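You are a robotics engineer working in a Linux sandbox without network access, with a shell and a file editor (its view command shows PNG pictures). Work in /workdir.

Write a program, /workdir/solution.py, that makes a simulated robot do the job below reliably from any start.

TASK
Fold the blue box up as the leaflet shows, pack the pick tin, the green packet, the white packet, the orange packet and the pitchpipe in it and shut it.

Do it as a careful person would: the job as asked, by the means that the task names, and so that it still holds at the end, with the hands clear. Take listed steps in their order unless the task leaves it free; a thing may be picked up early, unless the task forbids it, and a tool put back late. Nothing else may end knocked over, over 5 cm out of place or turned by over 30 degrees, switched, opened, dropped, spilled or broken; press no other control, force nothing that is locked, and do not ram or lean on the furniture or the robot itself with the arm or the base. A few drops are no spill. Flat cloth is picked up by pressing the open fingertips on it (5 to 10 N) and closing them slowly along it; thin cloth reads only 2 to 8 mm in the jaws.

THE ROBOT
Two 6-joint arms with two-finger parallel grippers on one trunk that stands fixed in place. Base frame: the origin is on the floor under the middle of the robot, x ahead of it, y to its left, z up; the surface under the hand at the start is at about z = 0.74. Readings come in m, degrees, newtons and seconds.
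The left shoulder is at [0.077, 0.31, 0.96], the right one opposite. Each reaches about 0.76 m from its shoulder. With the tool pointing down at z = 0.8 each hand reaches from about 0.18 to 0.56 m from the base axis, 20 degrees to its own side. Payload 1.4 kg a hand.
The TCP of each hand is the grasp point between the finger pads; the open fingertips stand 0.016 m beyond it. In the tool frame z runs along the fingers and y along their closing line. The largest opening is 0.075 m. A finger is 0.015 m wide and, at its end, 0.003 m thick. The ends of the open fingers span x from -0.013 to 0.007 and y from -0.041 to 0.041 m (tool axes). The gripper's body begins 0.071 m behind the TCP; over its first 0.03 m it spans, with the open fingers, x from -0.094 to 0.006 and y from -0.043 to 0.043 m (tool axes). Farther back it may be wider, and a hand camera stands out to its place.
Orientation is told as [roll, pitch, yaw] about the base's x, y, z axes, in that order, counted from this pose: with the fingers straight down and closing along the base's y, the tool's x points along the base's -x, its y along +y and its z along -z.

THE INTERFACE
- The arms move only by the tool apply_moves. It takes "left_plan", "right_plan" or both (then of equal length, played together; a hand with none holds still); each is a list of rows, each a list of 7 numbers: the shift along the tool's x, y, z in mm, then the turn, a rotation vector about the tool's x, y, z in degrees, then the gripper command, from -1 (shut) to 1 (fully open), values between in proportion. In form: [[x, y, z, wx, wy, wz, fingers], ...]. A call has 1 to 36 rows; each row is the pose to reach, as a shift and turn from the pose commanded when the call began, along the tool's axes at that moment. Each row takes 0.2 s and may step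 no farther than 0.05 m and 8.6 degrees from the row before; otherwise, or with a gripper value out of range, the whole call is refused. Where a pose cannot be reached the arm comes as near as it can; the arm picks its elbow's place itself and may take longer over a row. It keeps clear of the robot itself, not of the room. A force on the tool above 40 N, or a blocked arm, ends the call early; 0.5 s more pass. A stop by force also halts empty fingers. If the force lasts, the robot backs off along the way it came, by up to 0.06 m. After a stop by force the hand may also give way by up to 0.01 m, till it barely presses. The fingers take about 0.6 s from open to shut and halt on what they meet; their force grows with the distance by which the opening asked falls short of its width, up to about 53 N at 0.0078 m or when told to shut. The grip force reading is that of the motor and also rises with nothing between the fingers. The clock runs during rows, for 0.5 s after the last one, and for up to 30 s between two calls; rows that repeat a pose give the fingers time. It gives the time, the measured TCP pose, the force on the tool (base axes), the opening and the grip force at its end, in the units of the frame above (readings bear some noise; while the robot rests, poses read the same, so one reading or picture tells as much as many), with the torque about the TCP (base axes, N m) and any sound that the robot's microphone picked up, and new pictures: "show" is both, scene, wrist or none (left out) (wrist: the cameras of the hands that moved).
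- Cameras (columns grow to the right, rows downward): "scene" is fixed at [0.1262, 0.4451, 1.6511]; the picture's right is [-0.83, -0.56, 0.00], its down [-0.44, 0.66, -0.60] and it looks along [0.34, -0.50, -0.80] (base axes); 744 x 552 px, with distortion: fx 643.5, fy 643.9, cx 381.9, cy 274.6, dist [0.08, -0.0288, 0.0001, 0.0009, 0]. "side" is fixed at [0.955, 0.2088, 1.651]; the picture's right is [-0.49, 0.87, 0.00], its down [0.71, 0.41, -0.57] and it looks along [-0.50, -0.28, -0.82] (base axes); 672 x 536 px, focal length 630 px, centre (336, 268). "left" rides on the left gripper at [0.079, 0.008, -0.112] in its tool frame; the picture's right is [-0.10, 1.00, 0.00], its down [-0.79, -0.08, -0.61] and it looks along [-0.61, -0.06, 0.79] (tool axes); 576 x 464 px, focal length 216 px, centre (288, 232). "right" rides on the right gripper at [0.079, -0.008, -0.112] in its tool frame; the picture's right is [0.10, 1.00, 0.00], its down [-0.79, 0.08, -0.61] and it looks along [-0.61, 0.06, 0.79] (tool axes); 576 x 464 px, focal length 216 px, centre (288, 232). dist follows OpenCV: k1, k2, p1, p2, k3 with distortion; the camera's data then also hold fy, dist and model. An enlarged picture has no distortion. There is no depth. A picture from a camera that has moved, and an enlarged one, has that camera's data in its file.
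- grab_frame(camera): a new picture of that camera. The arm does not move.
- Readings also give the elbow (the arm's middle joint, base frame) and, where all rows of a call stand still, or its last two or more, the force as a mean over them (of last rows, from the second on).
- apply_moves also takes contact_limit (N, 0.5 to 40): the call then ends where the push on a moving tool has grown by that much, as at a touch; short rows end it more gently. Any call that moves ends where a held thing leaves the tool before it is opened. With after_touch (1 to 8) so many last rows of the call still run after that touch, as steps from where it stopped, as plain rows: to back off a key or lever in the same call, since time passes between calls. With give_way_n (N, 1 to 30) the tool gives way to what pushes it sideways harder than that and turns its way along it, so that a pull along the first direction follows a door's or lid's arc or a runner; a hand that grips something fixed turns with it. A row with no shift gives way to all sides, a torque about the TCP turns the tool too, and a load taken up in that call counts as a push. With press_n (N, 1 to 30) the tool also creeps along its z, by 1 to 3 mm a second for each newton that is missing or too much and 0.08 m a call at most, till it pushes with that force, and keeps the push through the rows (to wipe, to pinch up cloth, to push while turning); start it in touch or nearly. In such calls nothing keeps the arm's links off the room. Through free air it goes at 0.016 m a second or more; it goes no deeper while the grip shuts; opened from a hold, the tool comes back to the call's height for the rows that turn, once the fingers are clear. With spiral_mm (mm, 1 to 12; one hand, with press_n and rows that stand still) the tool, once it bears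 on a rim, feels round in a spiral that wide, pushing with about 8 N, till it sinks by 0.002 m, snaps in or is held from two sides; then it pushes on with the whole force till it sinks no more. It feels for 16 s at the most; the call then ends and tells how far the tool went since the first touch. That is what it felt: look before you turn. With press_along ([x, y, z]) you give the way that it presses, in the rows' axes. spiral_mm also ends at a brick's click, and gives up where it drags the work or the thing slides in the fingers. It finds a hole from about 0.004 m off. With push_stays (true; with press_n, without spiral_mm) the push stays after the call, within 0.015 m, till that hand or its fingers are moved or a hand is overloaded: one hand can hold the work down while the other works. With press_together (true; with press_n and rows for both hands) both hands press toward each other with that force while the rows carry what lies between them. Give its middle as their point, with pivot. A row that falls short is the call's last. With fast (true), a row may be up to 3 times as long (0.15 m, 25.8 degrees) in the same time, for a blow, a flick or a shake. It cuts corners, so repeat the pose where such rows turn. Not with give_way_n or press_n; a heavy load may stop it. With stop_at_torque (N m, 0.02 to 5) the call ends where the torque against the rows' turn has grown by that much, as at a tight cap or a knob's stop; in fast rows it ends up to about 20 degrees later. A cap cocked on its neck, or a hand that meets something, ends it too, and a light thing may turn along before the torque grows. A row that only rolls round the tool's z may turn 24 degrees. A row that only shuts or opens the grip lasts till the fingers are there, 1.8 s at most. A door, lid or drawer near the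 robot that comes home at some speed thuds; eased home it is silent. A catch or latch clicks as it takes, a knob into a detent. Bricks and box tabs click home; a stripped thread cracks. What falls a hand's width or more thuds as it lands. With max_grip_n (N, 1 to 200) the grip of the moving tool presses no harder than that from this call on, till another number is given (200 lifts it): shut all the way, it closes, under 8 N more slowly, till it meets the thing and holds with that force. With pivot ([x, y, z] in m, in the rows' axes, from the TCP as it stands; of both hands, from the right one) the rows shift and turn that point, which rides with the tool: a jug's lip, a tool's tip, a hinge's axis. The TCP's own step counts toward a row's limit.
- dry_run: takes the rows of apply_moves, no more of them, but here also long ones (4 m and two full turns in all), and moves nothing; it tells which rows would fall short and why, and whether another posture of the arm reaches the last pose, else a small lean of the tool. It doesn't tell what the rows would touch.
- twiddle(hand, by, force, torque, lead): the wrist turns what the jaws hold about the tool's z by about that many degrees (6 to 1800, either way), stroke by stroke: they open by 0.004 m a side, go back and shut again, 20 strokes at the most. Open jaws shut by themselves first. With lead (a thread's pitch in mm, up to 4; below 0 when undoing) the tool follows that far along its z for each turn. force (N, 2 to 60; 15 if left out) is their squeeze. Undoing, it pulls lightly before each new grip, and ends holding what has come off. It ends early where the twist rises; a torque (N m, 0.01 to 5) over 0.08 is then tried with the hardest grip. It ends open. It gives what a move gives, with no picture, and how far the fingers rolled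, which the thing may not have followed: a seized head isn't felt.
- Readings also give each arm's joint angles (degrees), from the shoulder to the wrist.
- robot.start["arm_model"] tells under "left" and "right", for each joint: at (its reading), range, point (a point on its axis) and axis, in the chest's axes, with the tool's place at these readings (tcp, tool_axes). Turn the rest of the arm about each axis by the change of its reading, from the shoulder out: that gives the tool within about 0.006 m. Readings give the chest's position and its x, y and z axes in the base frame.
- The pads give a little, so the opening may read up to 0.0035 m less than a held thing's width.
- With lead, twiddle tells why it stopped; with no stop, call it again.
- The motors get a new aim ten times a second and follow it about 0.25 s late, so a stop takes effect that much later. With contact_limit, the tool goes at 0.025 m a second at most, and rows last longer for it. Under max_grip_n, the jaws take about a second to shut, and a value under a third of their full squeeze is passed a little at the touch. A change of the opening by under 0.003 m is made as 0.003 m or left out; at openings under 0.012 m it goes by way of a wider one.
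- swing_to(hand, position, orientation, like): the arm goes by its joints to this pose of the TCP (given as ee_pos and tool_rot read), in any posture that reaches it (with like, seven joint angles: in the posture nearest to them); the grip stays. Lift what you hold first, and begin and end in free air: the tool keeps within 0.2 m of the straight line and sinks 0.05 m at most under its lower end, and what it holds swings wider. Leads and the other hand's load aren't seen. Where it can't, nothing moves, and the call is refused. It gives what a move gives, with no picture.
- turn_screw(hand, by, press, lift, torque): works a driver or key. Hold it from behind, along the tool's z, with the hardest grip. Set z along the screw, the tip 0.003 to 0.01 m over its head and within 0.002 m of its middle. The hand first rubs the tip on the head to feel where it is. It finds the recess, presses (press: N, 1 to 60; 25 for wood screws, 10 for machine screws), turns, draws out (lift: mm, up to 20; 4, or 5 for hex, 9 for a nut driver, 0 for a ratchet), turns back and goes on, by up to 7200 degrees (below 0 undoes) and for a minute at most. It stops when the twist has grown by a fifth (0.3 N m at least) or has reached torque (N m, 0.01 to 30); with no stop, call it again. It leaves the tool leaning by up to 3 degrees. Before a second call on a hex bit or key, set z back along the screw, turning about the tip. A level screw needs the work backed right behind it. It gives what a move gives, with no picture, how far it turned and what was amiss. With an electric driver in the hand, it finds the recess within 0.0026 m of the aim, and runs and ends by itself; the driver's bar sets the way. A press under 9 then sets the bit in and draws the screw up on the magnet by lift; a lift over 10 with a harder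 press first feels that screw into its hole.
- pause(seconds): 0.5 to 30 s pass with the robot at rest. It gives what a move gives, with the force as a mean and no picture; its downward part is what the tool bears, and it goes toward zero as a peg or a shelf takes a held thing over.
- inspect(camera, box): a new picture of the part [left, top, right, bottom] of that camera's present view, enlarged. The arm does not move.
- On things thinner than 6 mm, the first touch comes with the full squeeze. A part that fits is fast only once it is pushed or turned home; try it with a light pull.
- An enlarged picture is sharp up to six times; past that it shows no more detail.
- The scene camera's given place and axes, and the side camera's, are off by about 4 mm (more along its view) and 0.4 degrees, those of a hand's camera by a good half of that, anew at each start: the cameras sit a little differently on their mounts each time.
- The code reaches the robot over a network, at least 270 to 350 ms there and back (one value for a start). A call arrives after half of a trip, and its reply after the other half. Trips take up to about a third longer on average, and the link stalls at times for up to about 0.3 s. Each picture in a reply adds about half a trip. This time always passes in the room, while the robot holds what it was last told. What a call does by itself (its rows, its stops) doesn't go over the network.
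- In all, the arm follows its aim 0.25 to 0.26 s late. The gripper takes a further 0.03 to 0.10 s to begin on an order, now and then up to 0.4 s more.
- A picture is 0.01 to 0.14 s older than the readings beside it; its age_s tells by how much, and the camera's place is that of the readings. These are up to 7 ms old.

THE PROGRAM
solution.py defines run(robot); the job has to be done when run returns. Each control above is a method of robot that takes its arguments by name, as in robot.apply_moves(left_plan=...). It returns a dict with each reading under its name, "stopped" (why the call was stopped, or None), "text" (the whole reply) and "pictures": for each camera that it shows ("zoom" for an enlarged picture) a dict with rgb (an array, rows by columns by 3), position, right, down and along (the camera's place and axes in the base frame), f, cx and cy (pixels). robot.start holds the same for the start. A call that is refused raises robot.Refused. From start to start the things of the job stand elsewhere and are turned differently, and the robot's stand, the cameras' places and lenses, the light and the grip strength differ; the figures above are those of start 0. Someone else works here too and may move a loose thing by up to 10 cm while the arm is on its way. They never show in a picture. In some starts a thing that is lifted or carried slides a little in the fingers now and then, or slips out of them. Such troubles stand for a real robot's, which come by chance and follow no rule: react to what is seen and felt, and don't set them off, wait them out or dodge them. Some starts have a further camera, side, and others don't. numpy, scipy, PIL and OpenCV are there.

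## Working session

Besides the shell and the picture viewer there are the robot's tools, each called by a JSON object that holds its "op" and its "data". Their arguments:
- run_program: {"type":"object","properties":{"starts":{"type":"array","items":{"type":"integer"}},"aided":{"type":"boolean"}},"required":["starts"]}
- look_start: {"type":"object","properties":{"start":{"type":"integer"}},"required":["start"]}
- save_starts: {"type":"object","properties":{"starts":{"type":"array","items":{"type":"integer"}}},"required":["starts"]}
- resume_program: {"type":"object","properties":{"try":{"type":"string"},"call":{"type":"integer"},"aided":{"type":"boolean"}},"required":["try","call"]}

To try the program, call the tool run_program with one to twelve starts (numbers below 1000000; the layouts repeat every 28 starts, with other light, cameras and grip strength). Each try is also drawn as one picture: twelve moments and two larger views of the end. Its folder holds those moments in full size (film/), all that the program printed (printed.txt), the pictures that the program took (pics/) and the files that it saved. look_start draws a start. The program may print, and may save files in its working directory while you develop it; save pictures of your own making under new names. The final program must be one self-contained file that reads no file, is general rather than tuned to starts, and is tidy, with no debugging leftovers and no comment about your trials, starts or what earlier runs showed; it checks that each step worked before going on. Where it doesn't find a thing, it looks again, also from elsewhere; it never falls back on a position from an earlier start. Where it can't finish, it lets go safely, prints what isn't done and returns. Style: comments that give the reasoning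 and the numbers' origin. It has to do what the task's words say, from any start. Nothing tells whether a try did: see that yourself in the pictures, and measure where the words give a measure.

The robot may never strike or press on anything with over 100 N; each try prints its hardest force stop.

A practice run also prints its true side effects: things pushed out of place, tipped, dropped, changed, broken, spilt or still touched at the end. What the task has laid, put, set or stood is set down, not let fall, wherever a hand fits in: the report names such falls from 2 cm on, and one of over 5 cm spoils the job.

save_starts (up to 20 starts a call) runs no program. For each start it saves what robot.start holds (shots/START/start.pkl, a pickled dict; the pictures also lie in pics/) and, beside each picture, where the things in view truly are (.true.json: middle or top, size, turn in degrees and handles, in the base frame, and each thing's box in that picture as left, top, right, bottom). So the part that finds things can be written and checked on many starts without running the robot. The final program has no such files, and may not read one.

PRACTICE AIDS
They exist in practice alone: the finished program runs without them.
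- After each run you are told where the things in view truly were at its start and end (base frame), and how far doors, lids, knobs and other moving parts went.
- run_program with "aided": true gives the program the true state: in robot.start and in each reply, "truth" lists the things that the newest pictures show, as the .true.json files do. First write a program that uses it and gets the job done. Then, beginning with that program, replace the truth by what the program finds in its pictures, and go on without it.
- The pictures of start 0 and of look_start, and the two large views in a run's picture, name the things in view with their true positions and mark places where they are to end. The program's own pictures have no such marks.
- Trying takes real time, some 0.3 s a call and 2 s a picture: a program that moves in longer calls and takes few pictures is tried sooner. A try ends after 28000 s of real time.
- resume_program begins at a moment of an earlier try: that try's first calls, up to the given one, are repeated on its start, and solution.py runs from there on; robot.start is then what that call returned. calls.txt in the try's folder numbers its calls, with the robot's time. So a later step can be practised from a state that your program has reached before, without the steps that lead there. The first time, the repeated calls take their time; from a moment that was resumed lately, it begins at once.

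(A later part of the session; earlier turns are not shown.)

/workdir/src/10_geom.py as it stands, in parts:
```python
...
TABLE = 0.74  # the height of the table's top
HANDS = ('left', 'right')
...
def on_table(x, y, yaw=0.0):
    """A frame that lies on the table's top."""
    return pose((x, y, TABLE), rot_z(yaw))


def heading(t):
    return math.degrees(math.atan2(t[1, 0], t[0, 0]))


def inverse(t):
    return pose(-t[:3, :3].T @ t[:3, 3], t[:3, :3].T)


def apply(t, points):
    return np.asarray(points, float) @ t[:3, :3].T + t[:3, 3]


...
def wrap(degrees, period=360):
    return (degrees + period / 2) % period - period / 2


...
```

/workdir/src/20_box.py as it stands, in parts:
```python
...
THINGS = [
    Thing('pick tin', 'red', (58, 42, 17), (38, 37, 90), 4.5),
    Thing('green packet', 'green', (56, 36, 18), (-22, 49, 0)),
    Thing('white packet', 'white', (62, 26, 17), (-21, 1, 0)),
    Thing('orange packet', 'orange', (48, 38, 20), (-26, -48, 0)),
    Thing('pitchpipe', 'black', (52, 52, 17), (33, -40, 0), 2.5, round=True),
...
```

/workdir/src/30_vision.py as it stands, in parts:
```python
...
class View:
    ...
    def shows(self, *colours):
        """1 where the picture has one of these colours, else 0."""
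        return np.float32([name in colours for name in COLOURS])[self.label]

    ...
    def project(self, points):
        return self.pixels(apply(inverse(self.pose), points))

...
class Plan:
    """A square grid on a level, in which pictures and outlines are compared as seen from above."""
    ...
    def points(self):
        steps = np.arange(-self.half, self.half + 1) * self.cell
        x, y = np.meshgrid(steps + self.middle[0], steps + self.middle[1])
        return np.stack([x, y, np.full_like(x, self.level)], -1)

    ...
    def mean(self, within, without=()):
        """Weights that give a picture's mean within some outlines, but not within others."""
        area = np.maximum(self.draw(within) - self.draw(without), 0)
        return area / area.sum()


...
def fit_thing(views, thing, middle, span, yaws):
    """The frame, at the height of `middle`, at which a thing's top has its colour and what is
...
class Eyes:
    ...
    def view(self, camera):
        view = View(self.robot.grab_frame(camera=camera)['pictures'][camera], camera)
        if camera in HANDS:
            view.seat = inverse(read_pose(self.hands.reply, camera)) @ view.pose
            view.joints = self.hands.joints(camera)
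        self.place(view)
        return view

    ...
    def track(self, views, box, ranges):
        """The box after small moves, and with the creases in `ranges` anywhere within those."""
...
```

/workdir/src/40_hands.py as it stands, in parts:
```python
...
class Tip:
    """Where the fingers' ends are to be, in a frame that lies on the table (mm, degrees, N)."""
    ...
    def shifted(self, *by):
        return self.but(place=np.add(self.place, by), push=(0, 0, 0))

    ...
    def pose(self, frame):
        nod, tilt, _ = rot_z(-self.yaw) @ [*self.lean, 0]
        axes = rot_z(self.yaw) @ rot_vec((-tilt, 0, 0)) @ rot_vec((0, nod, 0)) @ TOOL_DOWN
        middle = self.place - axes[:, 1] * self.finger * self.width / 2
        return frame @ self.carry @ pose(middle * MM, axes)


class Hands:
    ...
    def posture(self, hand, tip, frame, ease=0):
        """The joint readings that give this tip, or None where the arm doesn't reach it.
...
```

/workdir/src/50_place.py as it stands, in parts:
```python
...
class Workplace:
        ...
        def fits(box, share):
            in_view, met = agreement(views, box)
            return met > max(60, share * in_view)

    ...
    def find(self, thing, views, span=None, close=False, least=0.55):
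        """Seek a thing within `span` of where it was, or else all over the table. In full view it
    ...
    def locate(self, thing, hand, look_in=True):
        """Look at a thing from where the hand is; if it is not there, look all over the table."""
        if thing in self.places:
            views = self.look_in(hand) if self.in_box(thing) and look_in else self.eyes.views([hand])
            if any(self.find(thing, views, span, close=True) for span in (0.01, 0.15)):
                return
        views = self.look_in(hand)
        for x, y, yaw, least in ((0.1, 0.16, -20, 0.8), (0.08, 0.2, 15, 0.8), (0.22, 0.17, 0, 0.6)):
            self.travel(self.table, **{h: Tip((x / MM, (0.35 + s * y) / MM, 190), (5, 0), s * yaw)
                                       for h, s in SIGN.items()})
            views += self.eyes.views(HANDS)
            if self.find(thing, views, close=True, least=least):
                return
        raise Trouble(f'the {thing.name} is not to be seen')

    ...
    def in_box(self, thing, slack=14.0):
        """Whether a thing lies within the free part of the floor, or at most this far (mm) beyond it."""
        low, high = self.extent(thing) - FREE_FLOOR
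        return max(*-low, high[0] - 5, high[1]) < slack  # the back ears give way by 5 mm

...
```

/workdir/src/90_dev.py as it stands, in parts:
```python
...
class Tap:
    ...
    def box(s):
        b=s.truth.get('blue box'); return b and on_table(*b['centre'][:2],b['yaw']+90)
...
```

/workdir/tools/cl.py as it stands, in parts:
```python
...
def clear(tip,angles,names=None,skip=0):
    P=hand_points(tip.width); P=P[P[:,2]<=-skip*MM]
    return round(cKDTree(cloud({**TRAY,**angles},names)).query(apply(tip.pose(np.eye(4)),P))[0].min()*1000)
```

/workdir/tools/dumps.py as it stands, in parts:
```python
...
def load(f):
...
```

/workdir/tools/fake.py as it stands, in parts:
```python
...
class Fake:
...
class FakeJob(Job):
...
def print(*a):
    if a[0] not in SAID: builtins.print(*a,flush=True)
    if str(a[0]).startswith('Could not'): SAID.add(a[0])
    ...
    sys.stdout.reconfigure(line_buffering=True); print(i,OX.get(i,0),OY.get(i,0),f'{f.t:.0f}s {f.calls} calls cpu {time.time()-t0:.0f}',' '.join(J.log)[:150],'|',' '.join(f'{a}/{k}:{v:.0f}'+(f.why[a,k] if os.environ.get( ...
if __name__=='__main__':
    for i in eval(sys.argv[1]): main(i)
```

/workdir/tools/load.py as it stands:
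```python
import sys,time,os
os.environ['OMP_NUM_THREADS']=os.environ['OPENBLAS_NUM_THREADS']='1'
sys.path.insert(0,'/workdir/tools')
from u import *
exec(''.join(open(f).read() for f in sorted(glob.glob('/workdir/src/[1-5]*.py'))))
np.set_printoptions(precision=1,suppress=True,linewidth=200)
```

{"op": "resume_program", "data": {"try": "093_start68", "call": 449, "aided": true}}

```text
start 68: the program ran to its end; ended at 923 s after 32 calls; force stops 0; side effects: none; picture: runs/094_start68/film.png
truly, at the start (base frame, m): blue box middle [0.497, -0.065, 0.741], turned 103.0 degrees; pick tin middle [0.325, 0.131, 0.748], turned -163.0 degrees; blue box inside top [0.495, -0.065, 0.743], turned 103.0 degrees; green packet middle [0.389, 0.194, 0.749], turned 178.0 degrees; white packet middle [0.561, 0.166, 0.748], turned 45.0 degrees; orange packet middle [0.541, -0.273, 0.75], turned 169.0 degrees; pitchpipe middle [0.301, -0.283, 0.748], turned -106.0 degrees; hand brush middle [0.405, 0.385, 0.889], turned -88.0 degrees; blue box left lid wing middle [0.336, -0.204, 0.741], turned to 0.0 degrees (shut 90.0, open 0.0); blue box left back ear middle [0.429, -0.193, 0.741], turned to 0.0 degrees (shut 90.0, open 0.0); blue box lid middle [0.316, -0.106, 0.741], turned to 0.0 degrees (shut 90.0, open 0.0); blue box lid flap middle [0.233, -0.125, 0.741], turned to -0.0 degrees (shut 90.0, open 0.0); blue box back wall middle [0.404, -0.086, 0.741], turned to -0.0 degrees (shut 90.0, open 0.0); blue box left side middle [0.522, -0.172, 0.741], turned to 0.0 degrees (shut 90.0, open 0.0); blue box right lid wing middle [0.291, -0.009, 0.741], turned to 0.0 degrees (shut 90.0, open 0.0); sponge middle [0.402, 0.675, 0.866]
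truly, at the end (base frame, m): blue box middle [0.357, -0.083, 0.741], turned -95.0 degrees; pick tin middle [0.402, -0.051, 0.751], turned -96.0 degrees; blue box inside top [0.359, -0.083, 0.743], turned -95.0 degrees; green packet middle [0.341, -0.031, 0.752], turned 173.0 degrees; white packet middle [0.334, -0.078, 0.751], turned -6.0 degrees; orange packet middle [0.331, -0.129, 0.753], turned 175.0 degrees; pitchpipe middle [0.388, -0.126, 0.751], turned -112.0 degrees; blue box left front ear middle [0.294, -0.019, 0.765], turned to 89.6 degrees (shut 90.0, open 0.0); blue box wall top middle [0.289, -0.077, 0.789], turned to 90.3 degrees (shut 90.0, open 0.0); blue box left side middle [0.365, 0.004, 0.765], turned to 89.2 degrees (shut 90.0, open 0.0); blue box inner wall middle [0.293, -0.077, 0.765], turned to 88.9 degrees (shut 90.0, open 0.0); blue box front wall middle [0.286, -0.076, 0.765], turned to 89.4 degrees (shut 90.0, open 0.0); blue box right side middle [0.349, -0.169, 0.765], turned to 89.2 degrees (shut 90.0, open 0.0); blue box left back ear middle [0.439, -0.028, 0.765], turned to 72.3 degrees (shut 90.0, open 0.0); blue box right back ear middle [0.419, -0.149, 0.765], turned to 90.5 degrees (shut 90.0, open 0.0); blue box back wall middle [0.452, -0.091, 0.746], turned to 10.6 degrees (shut 90.0, open 0.0)
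truly, parts that move: blue box left lid wing turns from 90 (shut) to 0 (open) degrees: 0 at the start, 0 to 171 on the way, 97.4 at the end; blue box left back ear turns from 90 (shut) to 0 (open) degrees: 0 at the start, -30.6 to 159.4 on the way, 72.3 at the end; blue box lid turns from 90 (shut) to 0 (open) degrees: 0 at the start, -1 to 1.9 on the way, -1 at the end; blue box lid flap turns from 90 (shut) to 0 (open) degrees: -0 at the start, -0 to 102.4 on the way, 56.6 at the end; blue box back wall turns from 90 (shut) to 0 (open) degrees: -0 at the start, -0.2 to 86.9 on the way, 10.6 at the end; blue box left side turns from 90 (shut) to 0 (open) degrees: 0 at the start, -0.1 to 147.5 on the way, 89.2 at the end; blue box right lid wing turns from 90 (shut) to 0 (open) degrees: 0 at the start, 0 to 157.1 on the way, 90.4 at the end; blue box right back ear turns from 90 (shut) to 0 (open) degrees: 0 at the start, -27.9 to 161.7 on the way, 90.5 at the end
NOT DONE exp: the lid has not come along
```

```bash
cd /workdir && grep -a "^   " runs/094_start68/log.txt | cut -c1-150; python3 - <<'EOF'
import cv2,numpy as np
ims=[cv2.imread(f'/workdir/runs/094_start68/sw{k}.png') for k in range(6)]
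print(ims[0].shape)
cv2.imwrite('/workdir/v/a.png',np.vstack([np.hstack([cv2.resize(i[150:400,80:400],None,fx=1.4,fy=1.4,interpolation=cv2.INTER_CUBIC) for i in ims[k:k+3]]) for k in (0,3)]))
EOF
```

```text
   [280.9 -29.4  45.1] [6.8, 1.7, -0.1] {'lbe': 71, 'back': 10, 'lid': 0, 'flap': 60, 'lw': 97}
   [273.7 -29.4  49.8] [7.5, 1.2, -0.6] {'lbe': 71, 'back': 10, 'lid': 0, 'flap': 68, 'lw': 97}
   [250.4 -29.   89.7] [6.2, 1.6, -1.1] {'lbe': 71, 'back': 10, 'lid': 0, 'flap': 57, 'lw': 97}
   [208.3 -28.2 134.7] [6.1, 2.0, -1.0] {'lbe': 71, 'back': 10, 'lid': 0, 'flap': 57, 'lw': 97}
   [145.3 -28.2 174.8] [3.5, 1.8, 0.5] {'lbe': 71, 'back': 10, 'lid': 0, 'flap': 57, 'lw': 97}
   [ 61.8 -29.8 187.1] [3.1, 1.5, 0.3] {'lbe': 71, 'back': 10, 'lid': 0, 'flap': 57, 'lw': 97}
   [  2.7 -30.  172.7] [2.5, 0.9, 0.7] {'lbe': 71, 'back': 10, 'lid': 0, 'flap': 57, 'lw': 97}
   [-35.4 -29.8 146.6] [1.6, 1.4, 0.0] {'lbe': 71, 'back': 10, 'lid': 0, 'flap': 57, 'lw': 97}
   [-50.8 -29.2 128.4] [0.4, -0.3, 2.4] {'lbe': 71, 'back': 10, 'lid': 0, 'flap': 57, 'lw': 97}
(536, 672, 3)
```

View /workdir/v/a.png

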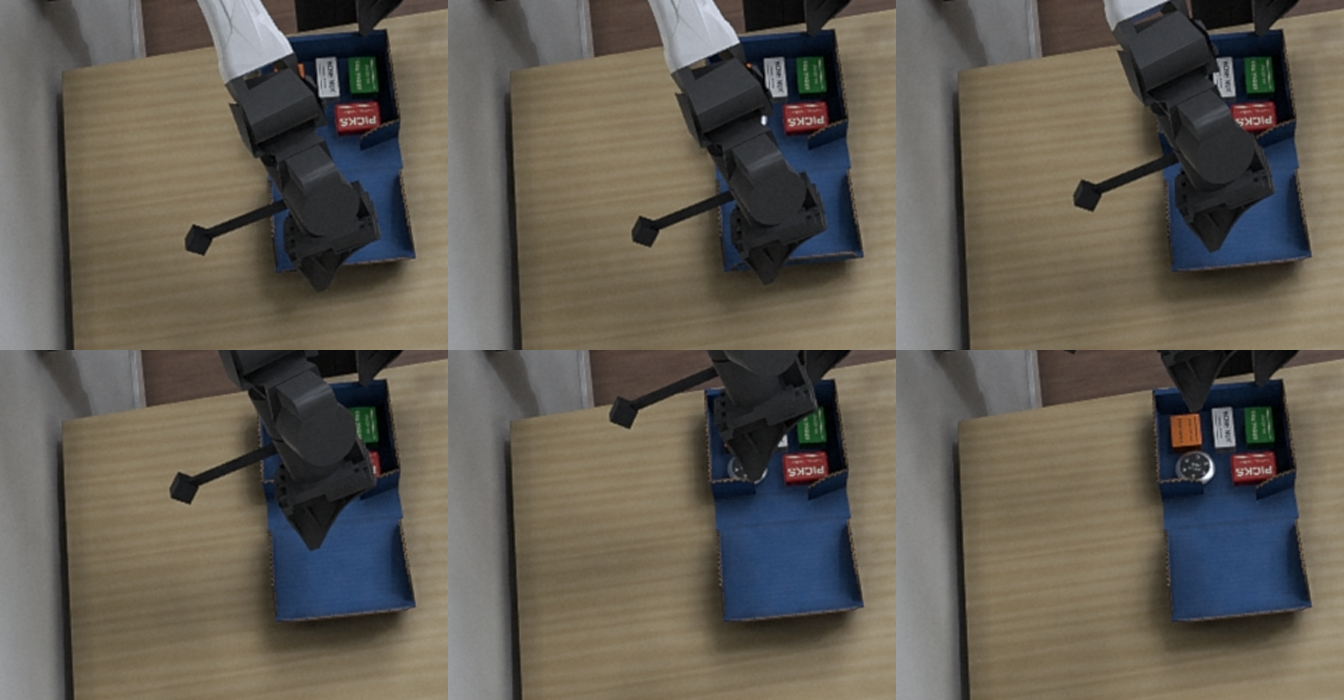

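```bash
cd /workdir && grep -a "LOCATE" runs/093_start58/log.txt | head; cat tools/dumps.py; sed -n '/^def fit_thing/,$p' src/30_vision.py
```

```text
36 LOCATE carry:1374 3p pick :(2,-3)5 moved 4
66 LOCATE carry:1401 18p pick :(2,-6)2 moved 0
exec(open('/workdir/tools/load.py').read().replace('[1-5]','[1-6]'))
class Stub:
    def __init__(s,d):
        s.start={**d['pics'][0][1],**d['model']}; s.start['pictures']={c:0 for c in d['mount']}
def load(f):
    d=pickle.load(open(f,'rb')); R=Stub(d); W=Job(R); views=[]
    for k in W.eyes.errors: W.eyes.errors[k]+=d['offset'][k[0]] if isinstance(k,tuple) else d['mount'][k]
    if 'cov' in d: W.eyes.covariance=d['cov']
    for c,r in d['pics']:
        p=dict(r['pictures'][c]); p['rgb']=cv2.imdecode(p['rgb'],1); W.hands.reply=r
        R.grab_frame=lambda camera:{'pictures':{c:p}}
        v=W.eyes.view(c); v.rgb=p['rgb']; views.append(v)
    W.box=Box(*d['result']); W.table=d.get('table')
    return d,W,views
def overlay(v,box,k=1,colour=(255,255,0)):
    im=cv2.resize(v.rgb,None,fx=k,fy=k,interpolation=cv2.INTER_CUBIC)
    for o in box.outlines():
        pts=np.vstack([np.linspace(a,b,8) for a,b in zip(o,np.roll(o,-1,0))]); loc=apply(inverse(v.pose),pts); uv=((v.pixels(loc)+.5)*k-.5)
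        for i in range(len(uv)-1):
            if loc[i,2]>.02 and loc[i+1,2]>.02: cv2.line(im,tuple(np.int32(uv[i]*16)),tuple(np.int32(uv[i+1]*16)),colour,1,cv2.LINE_AA,4)
    return im[:,:,::-1].copy()
def fit_thing(views, thing, middle, span, yaws):
    """The frame, at the height of `middle`, at which a thing's top has its colour and what is
    around it has not; and its score in each view. Its sides may be in the shade and don't count."""
    base, top = middle[2], middle[2] + (thing.size[2] - thing.bevel) * MM

    def stencil(plan, view, frame):
        def outline(margin, *heights):
            foot = apply(frame, thing.footprint(margin))[:, :2]
            corners = np.vstack([np.insert(foot, 2, z, axis=1) for z in heights])
            return [cv2.convexHull(np.float32(view.shadow(corners, top)[:, :2]))[:, 0]]
        return plan.mean(outline(0, top)) - plan.mean(outline(6, base, top), outline(0, base, top))

    def image(view):  # the print is grey, or blurs into other hues, so it is closed over
        square = np.ones((5, 5) if view.joints is None else (9, 9))
        return np.maximum(view.shows(*GREYS), cv2.morphologyEx(view.shows(thing.colour), cv2.MORPH_CLOSE, square))

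    frame, scores = match(views, image, stencil, 0.07, middle, span, 0.002, [0] if thing.round else yaws, top)
    frame[2, 3] = base
    return frame, scores


def find_thing(views, thing, middle, span, ground, close, least):
    """A thing's frame, or None. `ground` tells the height at which it would lie at some points (nan
    where it can't). It has to score `least`: with `close`, in the view of a hand's camera."""
    plan = Plan(middle, span, 0.004, TABLE + 0.012)
    spot = Plan(middle, 0.055, 0.004)
    ring = np.linalg.norm(spot.points[..., :2] - spot.middle, axis=-1)
    core, around = ring < 0.015, (ring > 0.038) & (ring < 0.052)
    weights = np.float32(core / core.sum() - around / around.sum())
    scores = np.array([cv2.filter2D(plan.picture(view, view.shows(thing.colour)), -1, weights)
                       for view in views])
    heights = ground(plan.points)
    total = (np.maximum(scores - 0.15, 0) ** 2).sum(0) * np.isfinite(heights)
    found = []
    for _ in range(5 if span > 0.2 else 3):
        at = np.unravel_index(total.argmax(), total.shape)
        if total[at] < 0.05:
            break
        best = [views[i] for i in np.argsort(-scores[:, at[0], at[1]])[:4]]
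        frame, fits = fit_thing(best, thing, [*plan.points[at][:2], heights[at]], 0.02, range(0, 180, 6))
        score = max(fit * (view.joints is not None or not close) for view, fit in zip(best, fits))
        if score > least:
            found.append((score ** 3 * total[at], frame))
        total[np.linalg.norm(plan.points - plan.points[at], axis=-1) < 0.04] = 0
    return max(found, key=lambda pair: pair[0])[1] if found else None


# --------------------------------------------------------------------------- the box's rims

def first_hit(to_camera, rays):
    """The index of the panel whose face each ray meets first (-1: none)."""
    depth, index = np.full(len(rays), np.inf), np.full(len(rays), -1)
    for i, (name, t) in enumerate(to_camera.items()):
        eye, d, outline = inverse(t)[:3, 3], rays @ t[:3, :3], PANELS[name].outline
        along = ((CARD * MM if eye[2] > 0 else 0.0) - eye[2]) / (d[:, 2] + 1e-12)
        xy = eye[:2] + along[:, None] * d[:, :2]
        hit = (along > 0) & (along < depth) & np.all((xy > outline.min(0)) & (xy < outline.max(0)), 1)
        if hit.any():
            hit[hit] = inside(outline, xy[hit])
        if name == 'floor':
            hit &= ~(inside(SLOTS[0], xy) | inside(SLOTS[1], xy))
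        depth[hit], index[hit] = along[hit], i
    return index


def visible_rims(view, poses, only):
    """The points of some panels' rims at which the picture should turn from blue to something else.

    Gives each one's panel, its place in the camera's frame, its pixel and the outward direction."""
    to_camera = {name: inverse(view.pose) @ t for name, t in poses.items()}
    parts = []
    for name in only:
        t, (rim, outward, cut) = to_camera[name], RIMS[name]
        up = np.array([0, 0, math.copysign(CARD / 2 * MM, inverse(t)[2, 3])])
        local = apply(t, rim + up)
        at = view.pixels(local)
        tangent = outward[:, [1, 0, 2]] * [1, -1, 0]
        normal = unit((view.pixels(apply(t, rim + up + MM * tangent)) - at)[:, ::-1] * [1, -1] + 1e-9)
        out = ((view.pixels(apply(t, rim + up + MM * outward)) - at) * normal).sum(1)
        normal *= np.sign(out)[:, None]
        # A cut edge is brown: where it is 2 px wide it shows even in front of another panel.
        brown = cut & (((view.pixels(apply(t, rim - up)) - at) * normal).sum(1) > 2)
        keep = view.within(at, 4) & (local[:, 2] > 0.03) & (np.abs(out) > 0.12)
        index = np.full(len(rim), list(PANELS).index(name))
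        parts.append([part[keep] for part in (index, local, at, normal, brown)])
    index, local, at, normal, brown = map(np.concatenate, zip(*parts))
    rays = view.rays(np.vstack([at + step * normal for step in (-1.2, 2, 4)]))
    own, near, far = first_hit(to_camera, rays).reshape(3, -1)
    keep = (own == index) & (brown | ((near < 0) & (far < 0)))
    return index[keep], local[keep], at[keep], normal[keep]


def find_rims(view, pixels, normals, reach):
    """How far along each normal the blue ends (px), whether it does so within reach, and whether
    the place is in view at all."""
    if not len(pixels):
        return np.zeros(0), np.zeros(0, bool), np.zeros(0, bool)
    steps = np.arange(-reach - 2.5, reach + 2.51, 0.5)
    line = pixels[:, None] + steps[None, :, None] * normals[:, None]
    blue, hidden = sample(view.blueness, line), sample(view.hidden, line)
    offsets, before = steps[4:-4], blue[:, :-8]
    fall = blue[:, 2:-6] - blue[:, 6:-2]
    clear = np.maximum(hidden[:, 4:-4], hidden[:, 8:]) < 25
    good = (before > 0.09) & (fall > 0.35 * before) & clear
    good[:, 1:-1] &= (fall[:, 1:-1] >= fall[:, :-2]) & (fall[:, 1:-1] >= fall[:, 2:])
    good[:, [0, -1]] = False
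    best = np.argmin(np.where(good, np.abs(offsets), 1e9), 1).clip(1, len(offsets) - 2)
    rows = np.arange(len(pixels))
    a, b, c = (fall[rows, best + k] for k in (-1, 0, 1))
    peak = np.clip(0.25 * (a - c) / np.minimum(a - 2 * b + c, -1e-6), -0.25, 0.25)
    return offsets[best] + peak, good[rows, best], clear[:, len(offsets) // 2]


def agreement(views, box, only=tuple(PANELS)):
    """How many points of these panels' rims are in view, and how many of those are where told."""
    poses, in_view, met = box.poses(), 0, 0
    for view in views:
        _, _, pixels, normals = visible_rims(view, poses, only)
        _, found, clear = find_rims(view, pixels, normals, 1.5 if view.joints is None else 3)
        in_view, met = in_view + (found | clear).sum(), met + found.sum()
    return in_view, met


def creased(box, name, angle):
    """The box with one crease folded. The wall's top is too narrow to see, and goes with the inner wall."""
    return box.folded({name: angle, **({'top': 0.82 * angle} if name == 'inner' else {})})


def open_cells(view, box, moving):
    """Rays that pass the box 8 mm apart, beside those of its panels that are not `moving`, and for
    each whether it meets blue (1) or wood (-1)."""
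    middle = apply(inverse(view.pose) @ box.frame, [0.05, 0, 0.03])
    spacing = max(3, round(0.008 * view.focal[0] / np.linalg.norm(middle)))
    votes = (view.shows('blue') - view.shows('wood'))[::spacing, ::spacing]
    rays = view.rays(spacing * np.argwhere(votes)[:, ::-1].astype(float))
    near = np.linalg.norm(np.cross(unit(rays), middle), axis=1) < 0.28
    rays, votes = rays[near], votes[votes != 0][near]
    free = first_hit({n: inverse(view.pose) @ t for n, t in box.poses().items() if n not in moving}, rays) < 0
    return rays[free], votes[free]


def seek_creases(views, box, ranges):
    """Find one crease after the other within its range, by the rims and by the blue that its panels
    cover. Gives the merit of the result, the share of those rims that it explains, and the box."""
    def merit(box, panels):
        (in_view, met), poses = agreement(views, box, panels), box.poses()
        covered = sum(votes[first_hit({n: inverse(view.pose) @ poses[n] for n in moving}, rays) >= 0].sum()
                      for view, (rays, votes) in zip(views, cells))
        return met - 0.4 * in_view + covered, met / max(in_view, 1)

    moving = [n for n in PANELS if any(n in carried_by(name) for name in ranges)]
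    cells = [open_cells(view, box, moving) for view in views]
    for name, (low, high) in ranges.items():
        # Steps that move the panel's far end by about 3 mm.
        far = max(np.abs((PANELS[n].outline - PANELS[name].point[:2]) @ PANELS[name].axis[[1, 0]]).max()
                  for n in carried_by(name))
        angles = np.arange(low, high + 0.1, max(1.5, 0.17 / far))
        merits = [merit(creased(box, name, angle), carried_by(name))[0] for angle in angles]
        box = creased(box, name, angles[np.argmax(merits - 0.1 * np.abs(angles - box.angles.get(name, 0)))])
    return *merit(box, moving), box


class Eyes:
    """Takes pictures, and fits the box to them, and with it the errors of cameras and joints."""

    def __init__(self, robot, hands):
        self.robot, self.hands = robot, hands
        self.fixed = [name for name in ('side', 'scene') if name in robot.start['pictures']]
        self.forget()

    def forget(self):
        """Start the errors (mm, degrees) anew, with the spreads that the robot's data sheet tells."""
        spreads = {name: (4, 4, 7, 0.5, 0.5, 0.5) for name in self.fixed}
        for hand in HANDS:
            spreads.update({hand: (2.5, 2.5, 4.5, 0.25, 0.25, 0.25), (hand, 'joints'): (2.5,) * 6})
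        self.errors = {key: np.zeros(6) for key in spreads}
        self.covariance = np.diag(np.ravel(list(spreads.values())) ** 2)
        self.hands.offset = {hand: self.errors[hand, 'joints'] for hand in HANDS}

    def learn(self, change, covariance):
        for error, more in zip(self.errors.values(), change.reshape(-1, 6)):
            error += more
        # The arms sag differently in each posture, so their offsets never count as quite known.
        drift = [0.1 if isinstance(key, tuple) else 0 for key in self.errors]
        self.covariance = covariance + np.diag(np.repeat(drift, 6) ** 2)

    def feel(self, hand, height):
        """Learn from shut fingers that rest at a known height. Pictures alone hardly tell a camera
        that sits too high on its hand from a hand that is too high."""
        tool, points, axes = self.hands.links(hand)
        tip = min(apply(tool @ TIP, rectangle(-6, 6, -2.5, 2.5) * MM), key=lambda corner: corner[2])
        rise = np.radians(np.cross(axes, tip - points)[:, 2]) / MM
        row = np.ravel([rise * (key == (hand, 'joints')) for key in self.errors])
        gain = self.covariance @ row / (row @ self.covariance @ row + 0.5)
        self.learn(gain * (height - tip[2]) / MM, self.covariance - np.outer(gain, row @ self.covariance))

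    def views(self, hands):
        return [self.view(camera) for camera in (*self.fixed, *hands)]

    def view(self, camera):
        view = View(self.robot.grab_frame(camera=camera)['pictures'][camera], camera)
        if camera in HANDS:
            view.seat = inverse(read_pose(self.hands.reply, camera)) @ view.pose
            view.joints = self.hands.joints(camera)
        self.place(view)
        return view

    def place(self, view, mount=0.0, offset=0.0):
        """Give a view its true pose. Returns its arm's joint axes as (points, directions)."""
        mount = self.errors[view.camera] + mount
        view.pose = view.seat @ pose(mount[:3] * MM, rot_vec(mount[3:]))
        if view.joints is None:
            return None
        q = view.joints + self.hands.offset[view.camera] + offset
        tool, *axes = self.hands.chain[view.camera].forward(q)
        view.pose = tool @ view.pose
        return axes

    def fit(self, views, box, play, reaches, learn=False):
        """The box that fits the rims best, by least squares with each unknown's spread as a prior.

        The unknowns, in mm and degrees: the box's place, its creases (`play` gives their spreads),
        a small error of each view's own and, to `learn` them, the cameras' mounts and the joints'
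        offsets. The rims are sought anew for each of the `reaches` (mm)."""
        spread = {'box': [30, 30, 10], 'creases': [play.get(name, 1e-3) for name in PANELS]}
        for i, view in enumerate(views):
            spread[i] = np.repeat((0.4, 0.03) if view.joints is None else (0.8, 0.25), 3)
        prior = np.diag(np.concatenate(list(spread.values())) ** -2.0)
        own = len(prior)
        if learn:
            prior = block_diag(prior, np.linalg.inv(self.covariance))
            spread.update(self.errors)
        ends = np.cumsum([0] + [len(s) for s in spread.values()])
        column = {key: slice(a, b) for key, a, b in zip(spread, ends, ends[1:])}
        x, information = np.zeros(len(prior)), prior
        hangs = np.array([[n in carried_by(crease) for crease in PANELS] for n in PANELS])

        def value(key):
            return x[column[key]] if key in column else 0.0

        def moved():
            dx, dy, turn = value('box')
            angles = {n: box.angles.get(n, 0.0) + d for n, d in zip(PANELS, value('creases'))}
            return Box(box.frame @ pose((dx * MM, dy * MM, 0), rot_z(turn)), angles)

        for reach in reaches:
            now, rows, misses, scales = moved(), [], [], []
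            poses = now.poses()
            creases = ([apply(t, PANELS[n].point) for n, t in poses.items()],
                       [t[:3, :3] @ PANELS[n].axis for n, t in poses.items()])
            for i, view in enumerate(views):
                arm = self.place(view, value(i) + value(view.camera), value((view.camera, 'joints')))
                index, local, pixels, normals = visible_rims(view, poses, PANELS)
                if len(index) < 10:
                    continue
                span = max(2, round(reach * MM * view.focal[0] / np.median(local[:, 2])))
                miss, found, _ = find_rims(view, pixels, normals, span)
                # How far a rim's image moves along its normal for each m that its point moves.
                across = normals * view.focal / local[:, 2:]
                pull = np.c_[across, -(across * local[:, :2]).sum(1) / local[:, 2]] @ view.pose[:3, :3].T
                moment = np.cross(apply(view.pose, local), pull)

                def by_turns(points, axes):
                    return np.radians(moment @ np.transpose(axes) + pull @ np.cross(points, axes).T)

                def by_motion(t):
                    return np.c_[pull @ t[:3, :3] * MM, by_turns([t[:3, 3]] * 3, t[:3, :3].T)]

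                jac = np.zeros((len(index), len(x)))
                jac[:, column['box']] = by_motion(now.frame)[:, [0, 1, 5]]
                jac[:, column['creases']] = by_turns(*creases) * hangs[index]
                jac[:, column[i]] = -by_motion(view.pose)
                if learn:
                    jac[:, column[view.camera]] = jac[:, column[i]]
                    if arm:
                        jac[:, column[view.camera, 'joints']] = -by_turns(*arm)
                rows.append(jac[found])
                misses.append(miss[found])
                scales.append(np.full(found.sum(), 0.3 + span / 4))
            if not rows:
                break
            jac, miss, scale = map(np.concatenate, (rows, misses, scales))
            step = np.zeros(len(x))
            for _ in range(4):
                # Neighbouring points share their errors, so each counts as if 2 px were its noise.
                weight = 0.25 / (1 + ((miss - jac @ step) / scale) ** 2)
                information = (jac.T * weight) @ jac + prior
                step = np.linalg.solve(information, jac.T @ (weight * miss) - prior @ x)
            x += step
        if learn:
            self.learn(x[own:], np.linalg.inv(information)[own:, own:])
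        for i, view in enumerate(views):
            self.place(view, value(i))
        return moved()

    def track(self, views, box, ranges):
        """The box after small moves, and with the creases in `ranges` anywhere within those."""
        play = {name: 4 for name in PANELS if abs(box.angles.get(name, 0)) > 3}
        box = self.fit(views, box, play, (10, 5))
        if ranges:
            found = [seek_creases(views, box, ranges)]
            if found[0][1] < 0.7:  # the first search took the last crease to be where it should
                name, (low, high) = list(ranges.items())[-1]
                found += [seek_creases(views, creased(box, name, a), ranges) for a in np.arange(low, high, 15)]
            box = max(found, key=lambda result: result[0])[2]
        return self.fit(views, box, {**play, **dict.fromkeys(ranges, 8)}, (5, 3, 2))
```

```bash
cd /workdir && cat > /tmp/t.py <<'EOF'
exec(open('/workdir/tools/dumps.py').read())
d,W,views=load('/workdir/runs/093_start58/look066.pkl')
th=THINGS[0]; c=d['old'][:3,3]; print(c,[v.camera for v in views])
tiles=[]
for v in views:
    if v.joints is None and tiles and v is not views[1]: continue
    f,sc=fit_thing([v],th,c,0.02,range(0,180,6)); 
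    x,y=v.project(c+[0,0,.015]); r=60; h=100
    M=np.float32([[h/r,0,h-x*h/r],[0,h/r,h-y*h/r]])
    a=cv2.warpAffine(np.ascontiguousarray(v.rgb[:,:,::-1]),M,(200,200),flags=cv2.INTER_CUBIC); b=cv2.warpAffine(np.uint8(255*v.shows('red').clip(0,1)),M,(200,200))
    tiles.append(np.vstack([a,np.dstack([b]*3)])); print(v.camera,np.round(sc,2),np.round((f[:3,3]-c)*1000),np.round(v.pose[:3,3],2))
cv2.imwrite('/workdir/v/a.png',np.hstack(tiles[:10]))
EOF
python3 /tmp/t.py; sed -n '/^class View/,/^class Plan/p' src/30_vision.py; sed -n 1,30p src/30_vision.py
```

```text
[0.5 0.1 0.7] ['side', 'scene', 'right', 'side', 'scene', 'right', 'side', 'scene', 'left', 'right', 'side', 'scene', 'left', 'right', 'side', 'scene', 'left', 'right']
side [0.8] [-2. -8.  0.] [0.9 0.4 1.6]
scene [0.4] [ 0. -6.  0.] [0.2 0.7 1.9]
right [0.8] [ 4. -2.  0.] [0.3 0.1 0.8]
right [0.] [-20. -20.   0.] [ 0.4 -0.2  1. ]
left [0.9] [-6. -4.  0.] [0.3 0.1 1.1]
right [0.9] [ -2. -10.   0.] [ 0.3 -0.3  1.1]
left [0.5] [-16. -10.   0.] [0.3 0.1 1.1]
right [0.2] [ 10. -20.   0.] [ 0.3 -0.3  1.1]
left [0.9] [-2. -2.  0.] [0.4 0.1 1. ]
right [0.1] [  6. -20.   0.] [ 0.4 -0.3  1.1]
class View:
    """A picture with its camera. `pose` has the picture's right, down and along as its axes."""

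    def __init__(self, picture, camera):
        self.camera = camera
        axes = np.array([picture['right'], picture['down'], picture['along']]).T
        self.pose = pose(picture['position'], Rotation.from_matrix(axes).as_matrix())
        self.seat, self.joints = self.pose, None  # for a hand's camera: on the tool, and the arm's
        self.focal = np.array([picture['f'], picture.get('fy', picture['f'])])
        # The given centre counts from the picture's corner, array indices from a pixel's middle.
        self.centre = np.array([picture['cx'], picture['cy']]) - 0.5
        self.dist = np.array(picture.get('dist', np.zeros(5)), float)

        smooth = cv2.GaussianBlur(np.asarray(picture['rgb'], np.float32), (0, 0), 0.7)
        logs = np.log(smooth + 4)
        hue, light = logs[..., [0, 2]] - logs[..., [1]], logs[..., 1]
        woody = np.all(np.abs(hue - WOOD) < (0.13, 0.14), -1) & (light > 3.5)
        enough = woody.mean() > 0.01
        hue -= np.median(hue[woody], 0) if enough else WOOD
        wood = np.median(light[woody]) if enough else 4.9
        light = light - wood
        # In parts of the wood's brightness: the card has 0.3 to 0.45 in the light, 0.15 in shade.
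        self.blueness = (smooth[..., 2] - smooth[..., 0]) / math.exp(wood)
        self.label = np.uint8(np.argmin([((hue - h) ** 2).sum(-1) for h in np.float32(list(HUES.values()))], 0))
        grey = self.label == COLOURS.index('grey')
        self.label[grey & (light > -0.25)] = COLOURS.index('white')
        self.label[grey & (light < -0.35)] = COLOURS.index('black')
        # The arms are grey, black and white; thin grey lines are only blue and wood blurred.
        square = np.ones((5, 5), np.uint8)
        self.hidden = cv2.dilate(cv2.morphologyEx(np.uint8(grey) * 255, cv2.MORPH_OPEN, square), square)

    def shows(self, *colours):
        """1 where the picture has one of these colours, else 0."""
        return np.float32([name in colours for name in COLOURS])[self.label]

    def pixels(self, local):
        """Pixels of points given in the camera's own frame."""
        xy = local[..., :2] / np.maximum(local[..., 2:], 1e-3)
        if self.dist.any():
            k1, k2, p1, p2, k3 = self.dist
            x, y = xy[..., 0], xy[..., 1]
            r = np.minimum(x * x + y * y, 1.5)
            s = 1 + r * (k1 + r * (k2 + r * k3))
            xy = np.stack([x * s + 2 * p1 * x * y + p2 * (r + 2 * x * x),
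                           y * s + p1 * (r + 2 * y * y) + 2 * p2 * x * y], -1)
        return xy * self.focal + self.centre

    def project(self, points):
        return self.pixels(apply(inverse(self.pose), points))

    def rays(self, pixels):
        """Directions, in the camera's own frame, of the rays through these pixels."""
        xy = (pixels - self.centre) / self.focal
        ones = np.ones(xy.shape[:-1] + (1,))
        for _ in range(4 if self.dist.any() else 0):
            xy = xy + (pixels - self.pixels(np.concatenate([xy, ones], -1))) / self.focal
        return np.concatenate([xy, ones], -1)

    def shadow(self, points, level):
        """Where these points seem to lie on a level."""
        eye = self.pose[:3, 3]
        return eye + (points - eye) * (eye[2] - level) / np.maximum(eye[2] - points[:, 2:], 0.01)

    def within(self, pixels, margin):
        size = np.array(self.label.shape[::-1])
        return np.all((pixels > margin) & (pixels < size - 1 - margin), -1)


def sample(image, pixels):
    """Interpolated values at an array of pixels (rows x columns x 2); 0 outside the picture."""
    pixels = np.clip(pixels, -1e4, 1e4).astype(np.float32)
    return cv2.remap(image, pixels[..., 0], pixels[..., 1], cv2.INTER_LINEAR)


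# --------------------------------------------------------------------------- seen from above

class Plan:


# --------------------------------------------------------------------------- pictures

# Hues as (log(red / green), log(blue / green)), counted from that of the table's wood in the same
# picture, which takes out each camera's cast. They are medians over many pictures.
WOOD = (0.14, -0.29)
HUES = {'wood': (0, 0), 'planks': (0.13, 0.19), 'grey': (-0.125, 0.26), 'blue': (-0.53, 0.65),
        'red': (0.75, 0.17), 'green': (-0.58, -0.19), 'orange': (0.48, -0.57)}
GREYS = ('grey', 'white', 'black')
COLOURS = [*HUES, 'white', 'black']


class View:
    """A picture with its camera. `pose` has the picture's right, down and along as its axes."""

    def __init__(self, picture, camera):
        self.camera = camera
        axes = np.array([picture['right'], picture['down'], picture['along']]).T
        self.pose = pose(picture['position'], Rotation.from_matrix(axes).as_matrix())
        self.seat, self.joints = self.pose, None  # for a hand's camera: on the tool, and the arm's
        self.focal = np.array([picture['f'], picture.get('fy', picture['f'])])
        # The given centre counts from the picture's corner, array indices from a pixel's middle.
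        self.centre = np.array([picture['cx'], picture['cy']]) - 0.5
        self.dist = np.array(picture.get('dist', np.zeros(5)), float)

        smooth = cv2.GaussianBlur(np.asarray(picture['rgb'], np.float32), (0, 0), 0.7)
        logs = np.log(smooth + 4)
        hue, light = logs[..., [0, 2]] - logs[..., [1]], logs[..., 1]
        woody = np.all(np.abs(hue - WOOD) < (0.13, 0.14), -1) & (light > 3.5)
```

View /workdir/v/a.png

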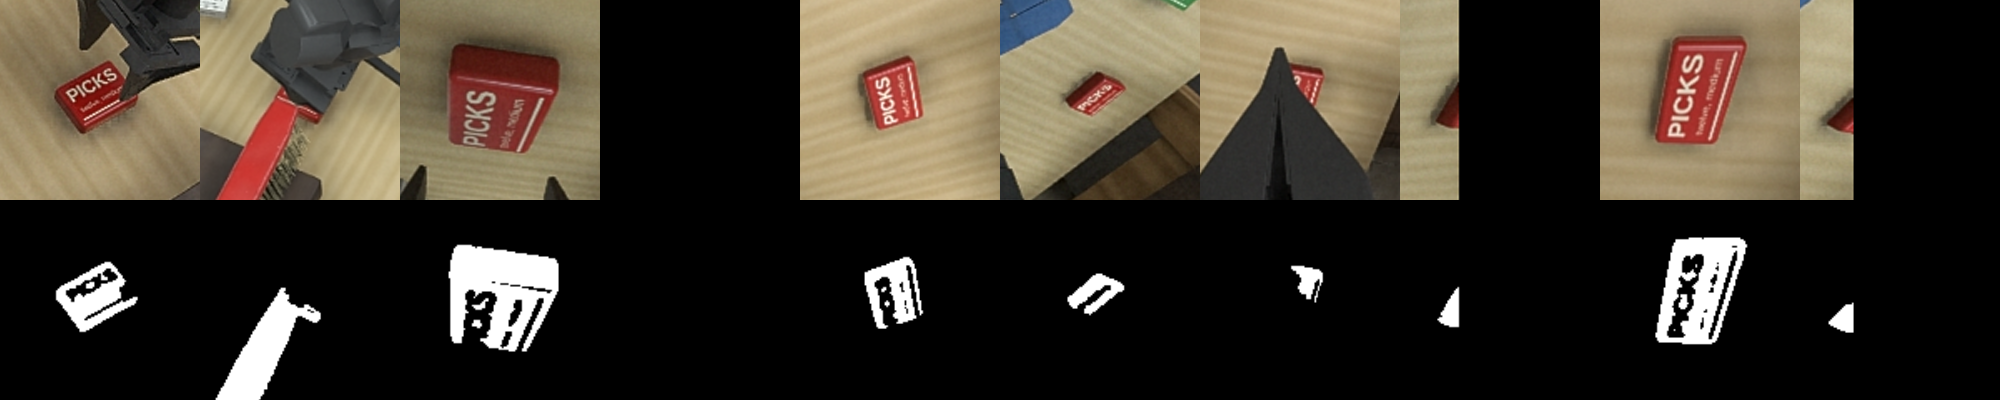

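```bash
cd /workdir && cat > /tmp/t.py <<'EOF'
exec(open('/workdir/tools/dumps.py').read())
d,W,views=load('/workdir/runs/093_start58/look066.pkl')
th=THINGS[0]; W.places[th]=d['old']; np.set_printoptions(precision=3)
_f=fit_thing
def fit_thing(v,t,m,s,y):
    r=_f(v,t,m,s,y); print('  ',[x.camera for x in v],np.round(m,3),r[0][:3,3],r[1]); return r
for sp in (0.01,0.15): print(W.find(th,views[:3],sp,close=True))
print(W.find(th,views[3:10],close=True,least=.8))
print(W.find(th,views[3:],close=True,least=.6))
print(d['result'])
EOF
python3 /tmp/t.py; sed -n '/^class Plan/,/^def find_table/p' src/30_vision.py
```

```text
False
   ['side', 'right', 'scene'] [0.481 0.12  0.74 ] [0.489 0.11  0.74 ] [0.821 0.521 0.378]
   ['side', 'right', 'scene'] [0.373 0.168 0.74 ] [0.365 0.18  0.74 ] [ 0.711  0.    -0.   ]
   ['scene', 'side', 'right'] [0.505 0.156 0.74 ] [0.499 0.176 0.74 ] [ 0.582 -0.032 -0.014]
False
   ['scene', 'scene', 'side', 'side'] [0.487 0.12  0.74 ] [0.489 0.108 0.74 ] [0.773 0.776 0.867 0.858]
   ['side', 'side', 'right', 'right'] [0.367 0.168 0.74 ] [0.365 0.18  0.74 ] [ 0.714  0.712 -0.056  0.   ]
   ['scene', 'scene', 'right', 'right'] [0.499 0.18  0.74 ] [0.499 0.2   0.74 ] [0.596 0.599 0.    0.016]
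   ['scene', 'scene', 'side', 'right'] [0.495 0.22  0.74 ] [0.499 0.206 0.74 ] [ 0.602  0.604 -0.084  0.042]
   ['side', 'side', 'right', 'left'] [0.367 0.208 0.74 ] [0.365 0.188 0.74 ] [ 0.629  0.632  0.    -0.037]
False
   ['scene', 'scene', 'scene', 'scene'] [0.487 0.12  0.74 ] [0.489 0.11  0.74 ] [0.792 0.792 0.79  0.792]
   ['side', 'side', 'side', 'side'] [0.363 0.172 0.74 ] [0.365 0.18  0.74 ] [0.741 0.742 0.739 0.74 ]
   ['scene', 'scene', 'scene', 'scene'] [0.499 0.18  0.74 ] [0.499 0.2   0.74 ] [0.596 0.596 0.598 0.599]
   ['scene', 'scene', 'scene', 'scene'] [0.495 0.22  0.74 ] [0.499 0.206 0.74 ] [0.602 0.604 0.604 0.601]
   ['side', 'side', 'side', 'side'] [0.367 0.212 0.74 ] [0.365 0.192 0.74 ] [0.616 0.615 0.615 0.616]
False
(array([[ 0.867,  0.498,  0.   ,  0.456],
       [-0.498,  0.867,  0.   , -0.173],
       [ 0.   ,  0.   ,  1.   ,  0.74 ],
       [ 0.   ,  0.   ,  0.   ,  1.   ]]), {'floor': np.float64(1.640083202845868e-05), 'front': np.float64(6.409330793412661e-07), 'top': np.float64(5.361415116498078e-07), 'inner': np.float64(5.259185123690574e-07), 'back': np.float64(8.62028105466158e-07), 'lid': np.float64(1.8907784844991545e-07), 'flap': np.float64(-1.8169428568585564e-06), 'left side': np.float64(1.1679098902991254e-06), 'left front ear': np.float64(2.8083915905443668e-06), 'left back ear': np.float64(-2.380295706765456e-07), 'left wing': np.float64(5.620471692340263e-07), 'right side': np.float64(2.487341327890288e-06), 'right front ear': np.float64(1.620709790838271e-07), 'right back ear': np.float64(1.9633211768967555e-06), 'right wing': np.float64(3.7519785400399214e-07)})
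class Plan:
    """A square grid on a level, in which pictures and outlines are compared as seen from above."""

    def __init__(self, middle, half, cell, level=TABLE):
        self.middle, self.cell, self.half = np.array(middle[:2]), cell, round(half / cell)
        self.level = level

    def points(self):
        steps = np.arange(-self.half, self.half + 1) * self.cell
        x, y = np.meshgrid(steps + self.middle[0], steps + self.middle[1])
        return np.stack([x, y, np.full_like(x, self.level)], -1)

    def picture(self, view, image):
        return sample(image, view.project(self.points))

    def draw(self, outlines):
        canvas = np.zeros((2 * self.half + 1,) * 2, np.uint8)
        for outline in outlines:
            corners = ((outline[:, :2] - self.middle) / self.cell + self.half) * 16
            cv2.fillPoly(canvas, [np.round(corners).astype(np.int32)], 255, cv2.LINE_AA, 4)
        return canvas.astype(np.float32) / 255

    def mean(self, within, without=()):
        """Weights that give a picture's mean within some outlines, but not within others."""
        area = np.maximum(self.draw(within) - self.draw(without), 0)
        return area / area.sum()


def match(views, image, stencil, size, middle, span, cell, yaws, level=TABLE):
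    """The frame, within `span` of `middle`, at which a shape of this size fits the views best.

    Also gives its score in each view. The scores are cubed before they are summed, so that
    views in which something stands in the way count for little."""
    small, shifts = Plan(middle, size, cell, level), Plan(middle, span, cell, level)
    large = Plan(middle, (small.half + shifts.half) * cell, cell, level)
    maps = [(view, large.picture(view, image(view))) for view in views]
    best = -1.0, 0.0, on_table(*middle[:2])
    for yaw in yaws:
        frame = on_table(*middle[:2], yaw)
        scores = np.array([cv2.matchTemplate(seen, stencil(small, view, frame), cv2.TM_CCORR)
                           for view, seen in maps])
        total = (np.maximum(scores, 0) ** 3).sum(0)
        at = np.unravel_index(total.argmax(), total.shape)
        if total[at] > best[0]:
            best = total[at], scores[:, at[0], at[1]], on_table(*shifts.points[at][:2], yaw)
    return best[2], best[1]


def find_table(views):
```

```bash
cd /workdir && cp -r src old/src_093 && python3 - <<'EOF'
import sys; sys.path.insert(0,'tools'); from sub import sub
sub('30_vision.py',[
("""    plan = Plan(middle, span, 0.004, TABLE + 0.012)
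    spot = Plan(middle, 0.055, 0.004)
""","""    spot, plan = Plan(middle, 0.055, 0.004), Plan(middle, span + 0.055, 0.004, TABLE + 0.012)
"""),
("""    total = (np.maximum(scores - 0.15, 0) ** 2).sum(0) * np.isfinite(heights)
""","""    possible = np.isfinite(heights) & (np.abs(plan.points[..., :2] - plan.middle).max(-1) <= span)
    total = (np.maximum(scores - 0.15, 0) ** 2).sum(0) * possible
"""),
("""        best = [views[i] for i in np.argsort(-scores[:, at[0], at[1]])[:4]]
""","""        ranked = [views[i] for i in np.argsort(-scores[:, at[0], at[1]])]
        best = [view for view in ranked if view.joints is not None or not close][:4]
"""),
("""        score = max(fit * (view.joints is not None or not close) for view, fit in zip(best, fits))
        if score > least:
            found.append((score ** 3 * total[at], frame))
""","""        if fits.max() > least:
            found.append((fits.max() ** 3 * total[at], frame))
"""),
("with `close`, in the view of a hand's camera.","with `close`, only the hands' cameras measure it."),
])
sub('50_place.py',[("for span in (0.01, 0.15)","for span in (0.02, 0.15)")])
EOF
cat > tools/locs.py <<'EOF'
exec(open('/workdir/tools/dumps.py').read())
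import glob,re
_f=fit_thing; last=[]
def fit_thing(v,t,m,s,y):
    r=_f(v,t,m,s,y); last.append(r[1].max()); return r
N={t.name:t for t in THINGS}; rows=[]
for run in sorted(glob.glob('/workdir/runs/'+sys.argv[1])):
    L={int(l.split()[0]):l for l in open(run+'/log.txt',errors='ignore') if ' LOCATE ' in l}
    for n,l in L.items():
        d,W,views=load(f'{run}/look{n:03d}.pkl')
        if d.get('old') is None or 'thing' not in d: continue
        th=N[d['thing']]; W.places[th]=d['old']; T=d['truth']; last.clear()
        if th.name not in T or 'blue box' not in T: continue
        k=next(i for i,v in enumerate(views) if v.joints is not None)+1; views=views[:k]
        inb=W.in_box(th)
        if inb: W.eyes.track(views,W.box,{})
        ok=next((sp for sp in (0.02,0.15) if W.find(th,views,sp,close=True)),None)
        b=T['blue box']; B=on_table(*b['centre'][:2],b['yaw']+90)
        e=(apply(inverse(B),T[th.name]['centre'])-apply(inverse(W.box.frame),W.places[th][:3,3]))[:2]*1000
        a=0 if th.round else wrap(heading(W.places[th])-heading(W.box.frame)-T[th.name]['yaw']+heading(B),180)
        rows.append((inb,*e,a,max(last or [0])))
        if ok!=0.02 or np.abs(e).max()>(4 if inb else 12) or abs(a)>7 or max(last)<.65: print(run[-11:],n,th.name,'in' if inb else 'out',ok,np.round(e),round(a),np.round(last,2),len(d['pics']))
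r=np.array(rows)
for k in (0,1): x=r[r[:,0]==k][:,1:]; print(k,len(x),np.round(x.mean(0),2),np.round(x.std(0),2))
EOF
(timeout 500 python3 tools/locs.py '093_start[5-6]*' > /tmp/l1.txt 2>&1 & timeout 500 python3 tools/locs.py '093_start[7-8]*' > /tmp/l2.txt 2>&1; wait); cat /tmp/l1.txt /tmp/l2.txt
```

```text
093_start57 28 white packet out 0.15 [-1. -4.] 2 [0.9] 2
093_start57 378 pitchpipe in 0.02 [ 4. -0.] 0 [0.8] 2
093_start68 365 green packet out 0.02 [  8. -13.] 3 [0.9] 2
093_start68 381 green packet out 0.15 [5. 0.] -3 [0.9] 2
0 58 [ 1.5 -2.1  0.   0.9] [3.9 2.9 1.7 0. ]
1 20 [ 0.3 -0.3  0.3  0.9] [1.4 0.8 2.  0. ]
093_start79 303 pick tin out None [ -51. -125.] -21 [ 0.5  0.5 -0.1  0. ] 7
0 47 [ 0.8 -3.4 -0.1  0.9] [ 8.7 18.2  3.9  0.1]
1 20 [-0.1 -0.1  0.2  0.9] [1.5 0.9 1.5 0. ]
```

```bash
cd /workdir && cat > /tmp/t.py <<'EOF'
import sys
exec(open('/workdir/tools/fake.py').read().replace("if __name__=='__main__':","if 0:"))
f=Fake(0); J=FakeJob(f); H=J.hands
print(H.chain['left'].low,H.chain['left'].high)
for h,t in (('left',J.parked['left']),('left',Tip((100,540,995),(0,-8),yaw=50)),('right',J.parked['right']),('right',J.parked['right'].shifted(0,-100,0)),('right',J.parked['right'].shifted(0,-50,0))):
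    builtins.print(h,t.place,H.posture(h,t,np.eye(4),0),H.posture(h,t,np.eye(4),45))
import glob,re
O=[]
for fn in glob.glob('/workdir/runs/09[3]*/state_*.pkl')+glob.glob('/workdir/runs/089*/state_*.pkl'):
    S=pickle.load(open(fn,'rb'))
    if S['next']==4: O+= [S['errors'][h,'joints'] for h in HANDS]
O=np.array(O); builtins.print(len(O),O.mean(0),O.std(0),np.abs(O).max(0))
EOF
sed -i 's/^print(/builtins.print(/' /tmp/t.py; python3 /tmp/t.py
```

```text
[-148.  -88.   34.  -88.    2. -118.] [173. 118. 175.  88. 178. 118.]
left (100, 540, 995) [-76.    2.4  95.4  82.1  90.  -26. ] [-76.    2.4  95.4  82.1  90.  -26. ]
left (100, 540, 995) [-74.6  -5.  102.2  75.1  92.1 -25. ] [-74.6  -5.  102.2  75.1  92.1 -25. ]
right (260, -270, 1000) [ 11.5  -5.5 102.   83.5  90.  -13.5] [ 11.5  -5.5 102.   83.5  90.  -13.5]
right [ 260 -370 1000] [-12.1  -5.4 101.9  83.5  90.  -37.1] [-12.1  -5.4 101.9  83.5  90.  -37.1]
right [ 260 -320 1000] [ -0.3  -6.6 102.9  83.6  90.  -25.3] [ -0.3  -6.6 102.9  83.6  90.  -25.3]
40 [0.1 0.  0.5 1.1 0.6 0. ] [1.2 0.5 0.7 2.5 1.7 1.6] [2.6 1.5 3.1 6.3 3.4 3.4]
```

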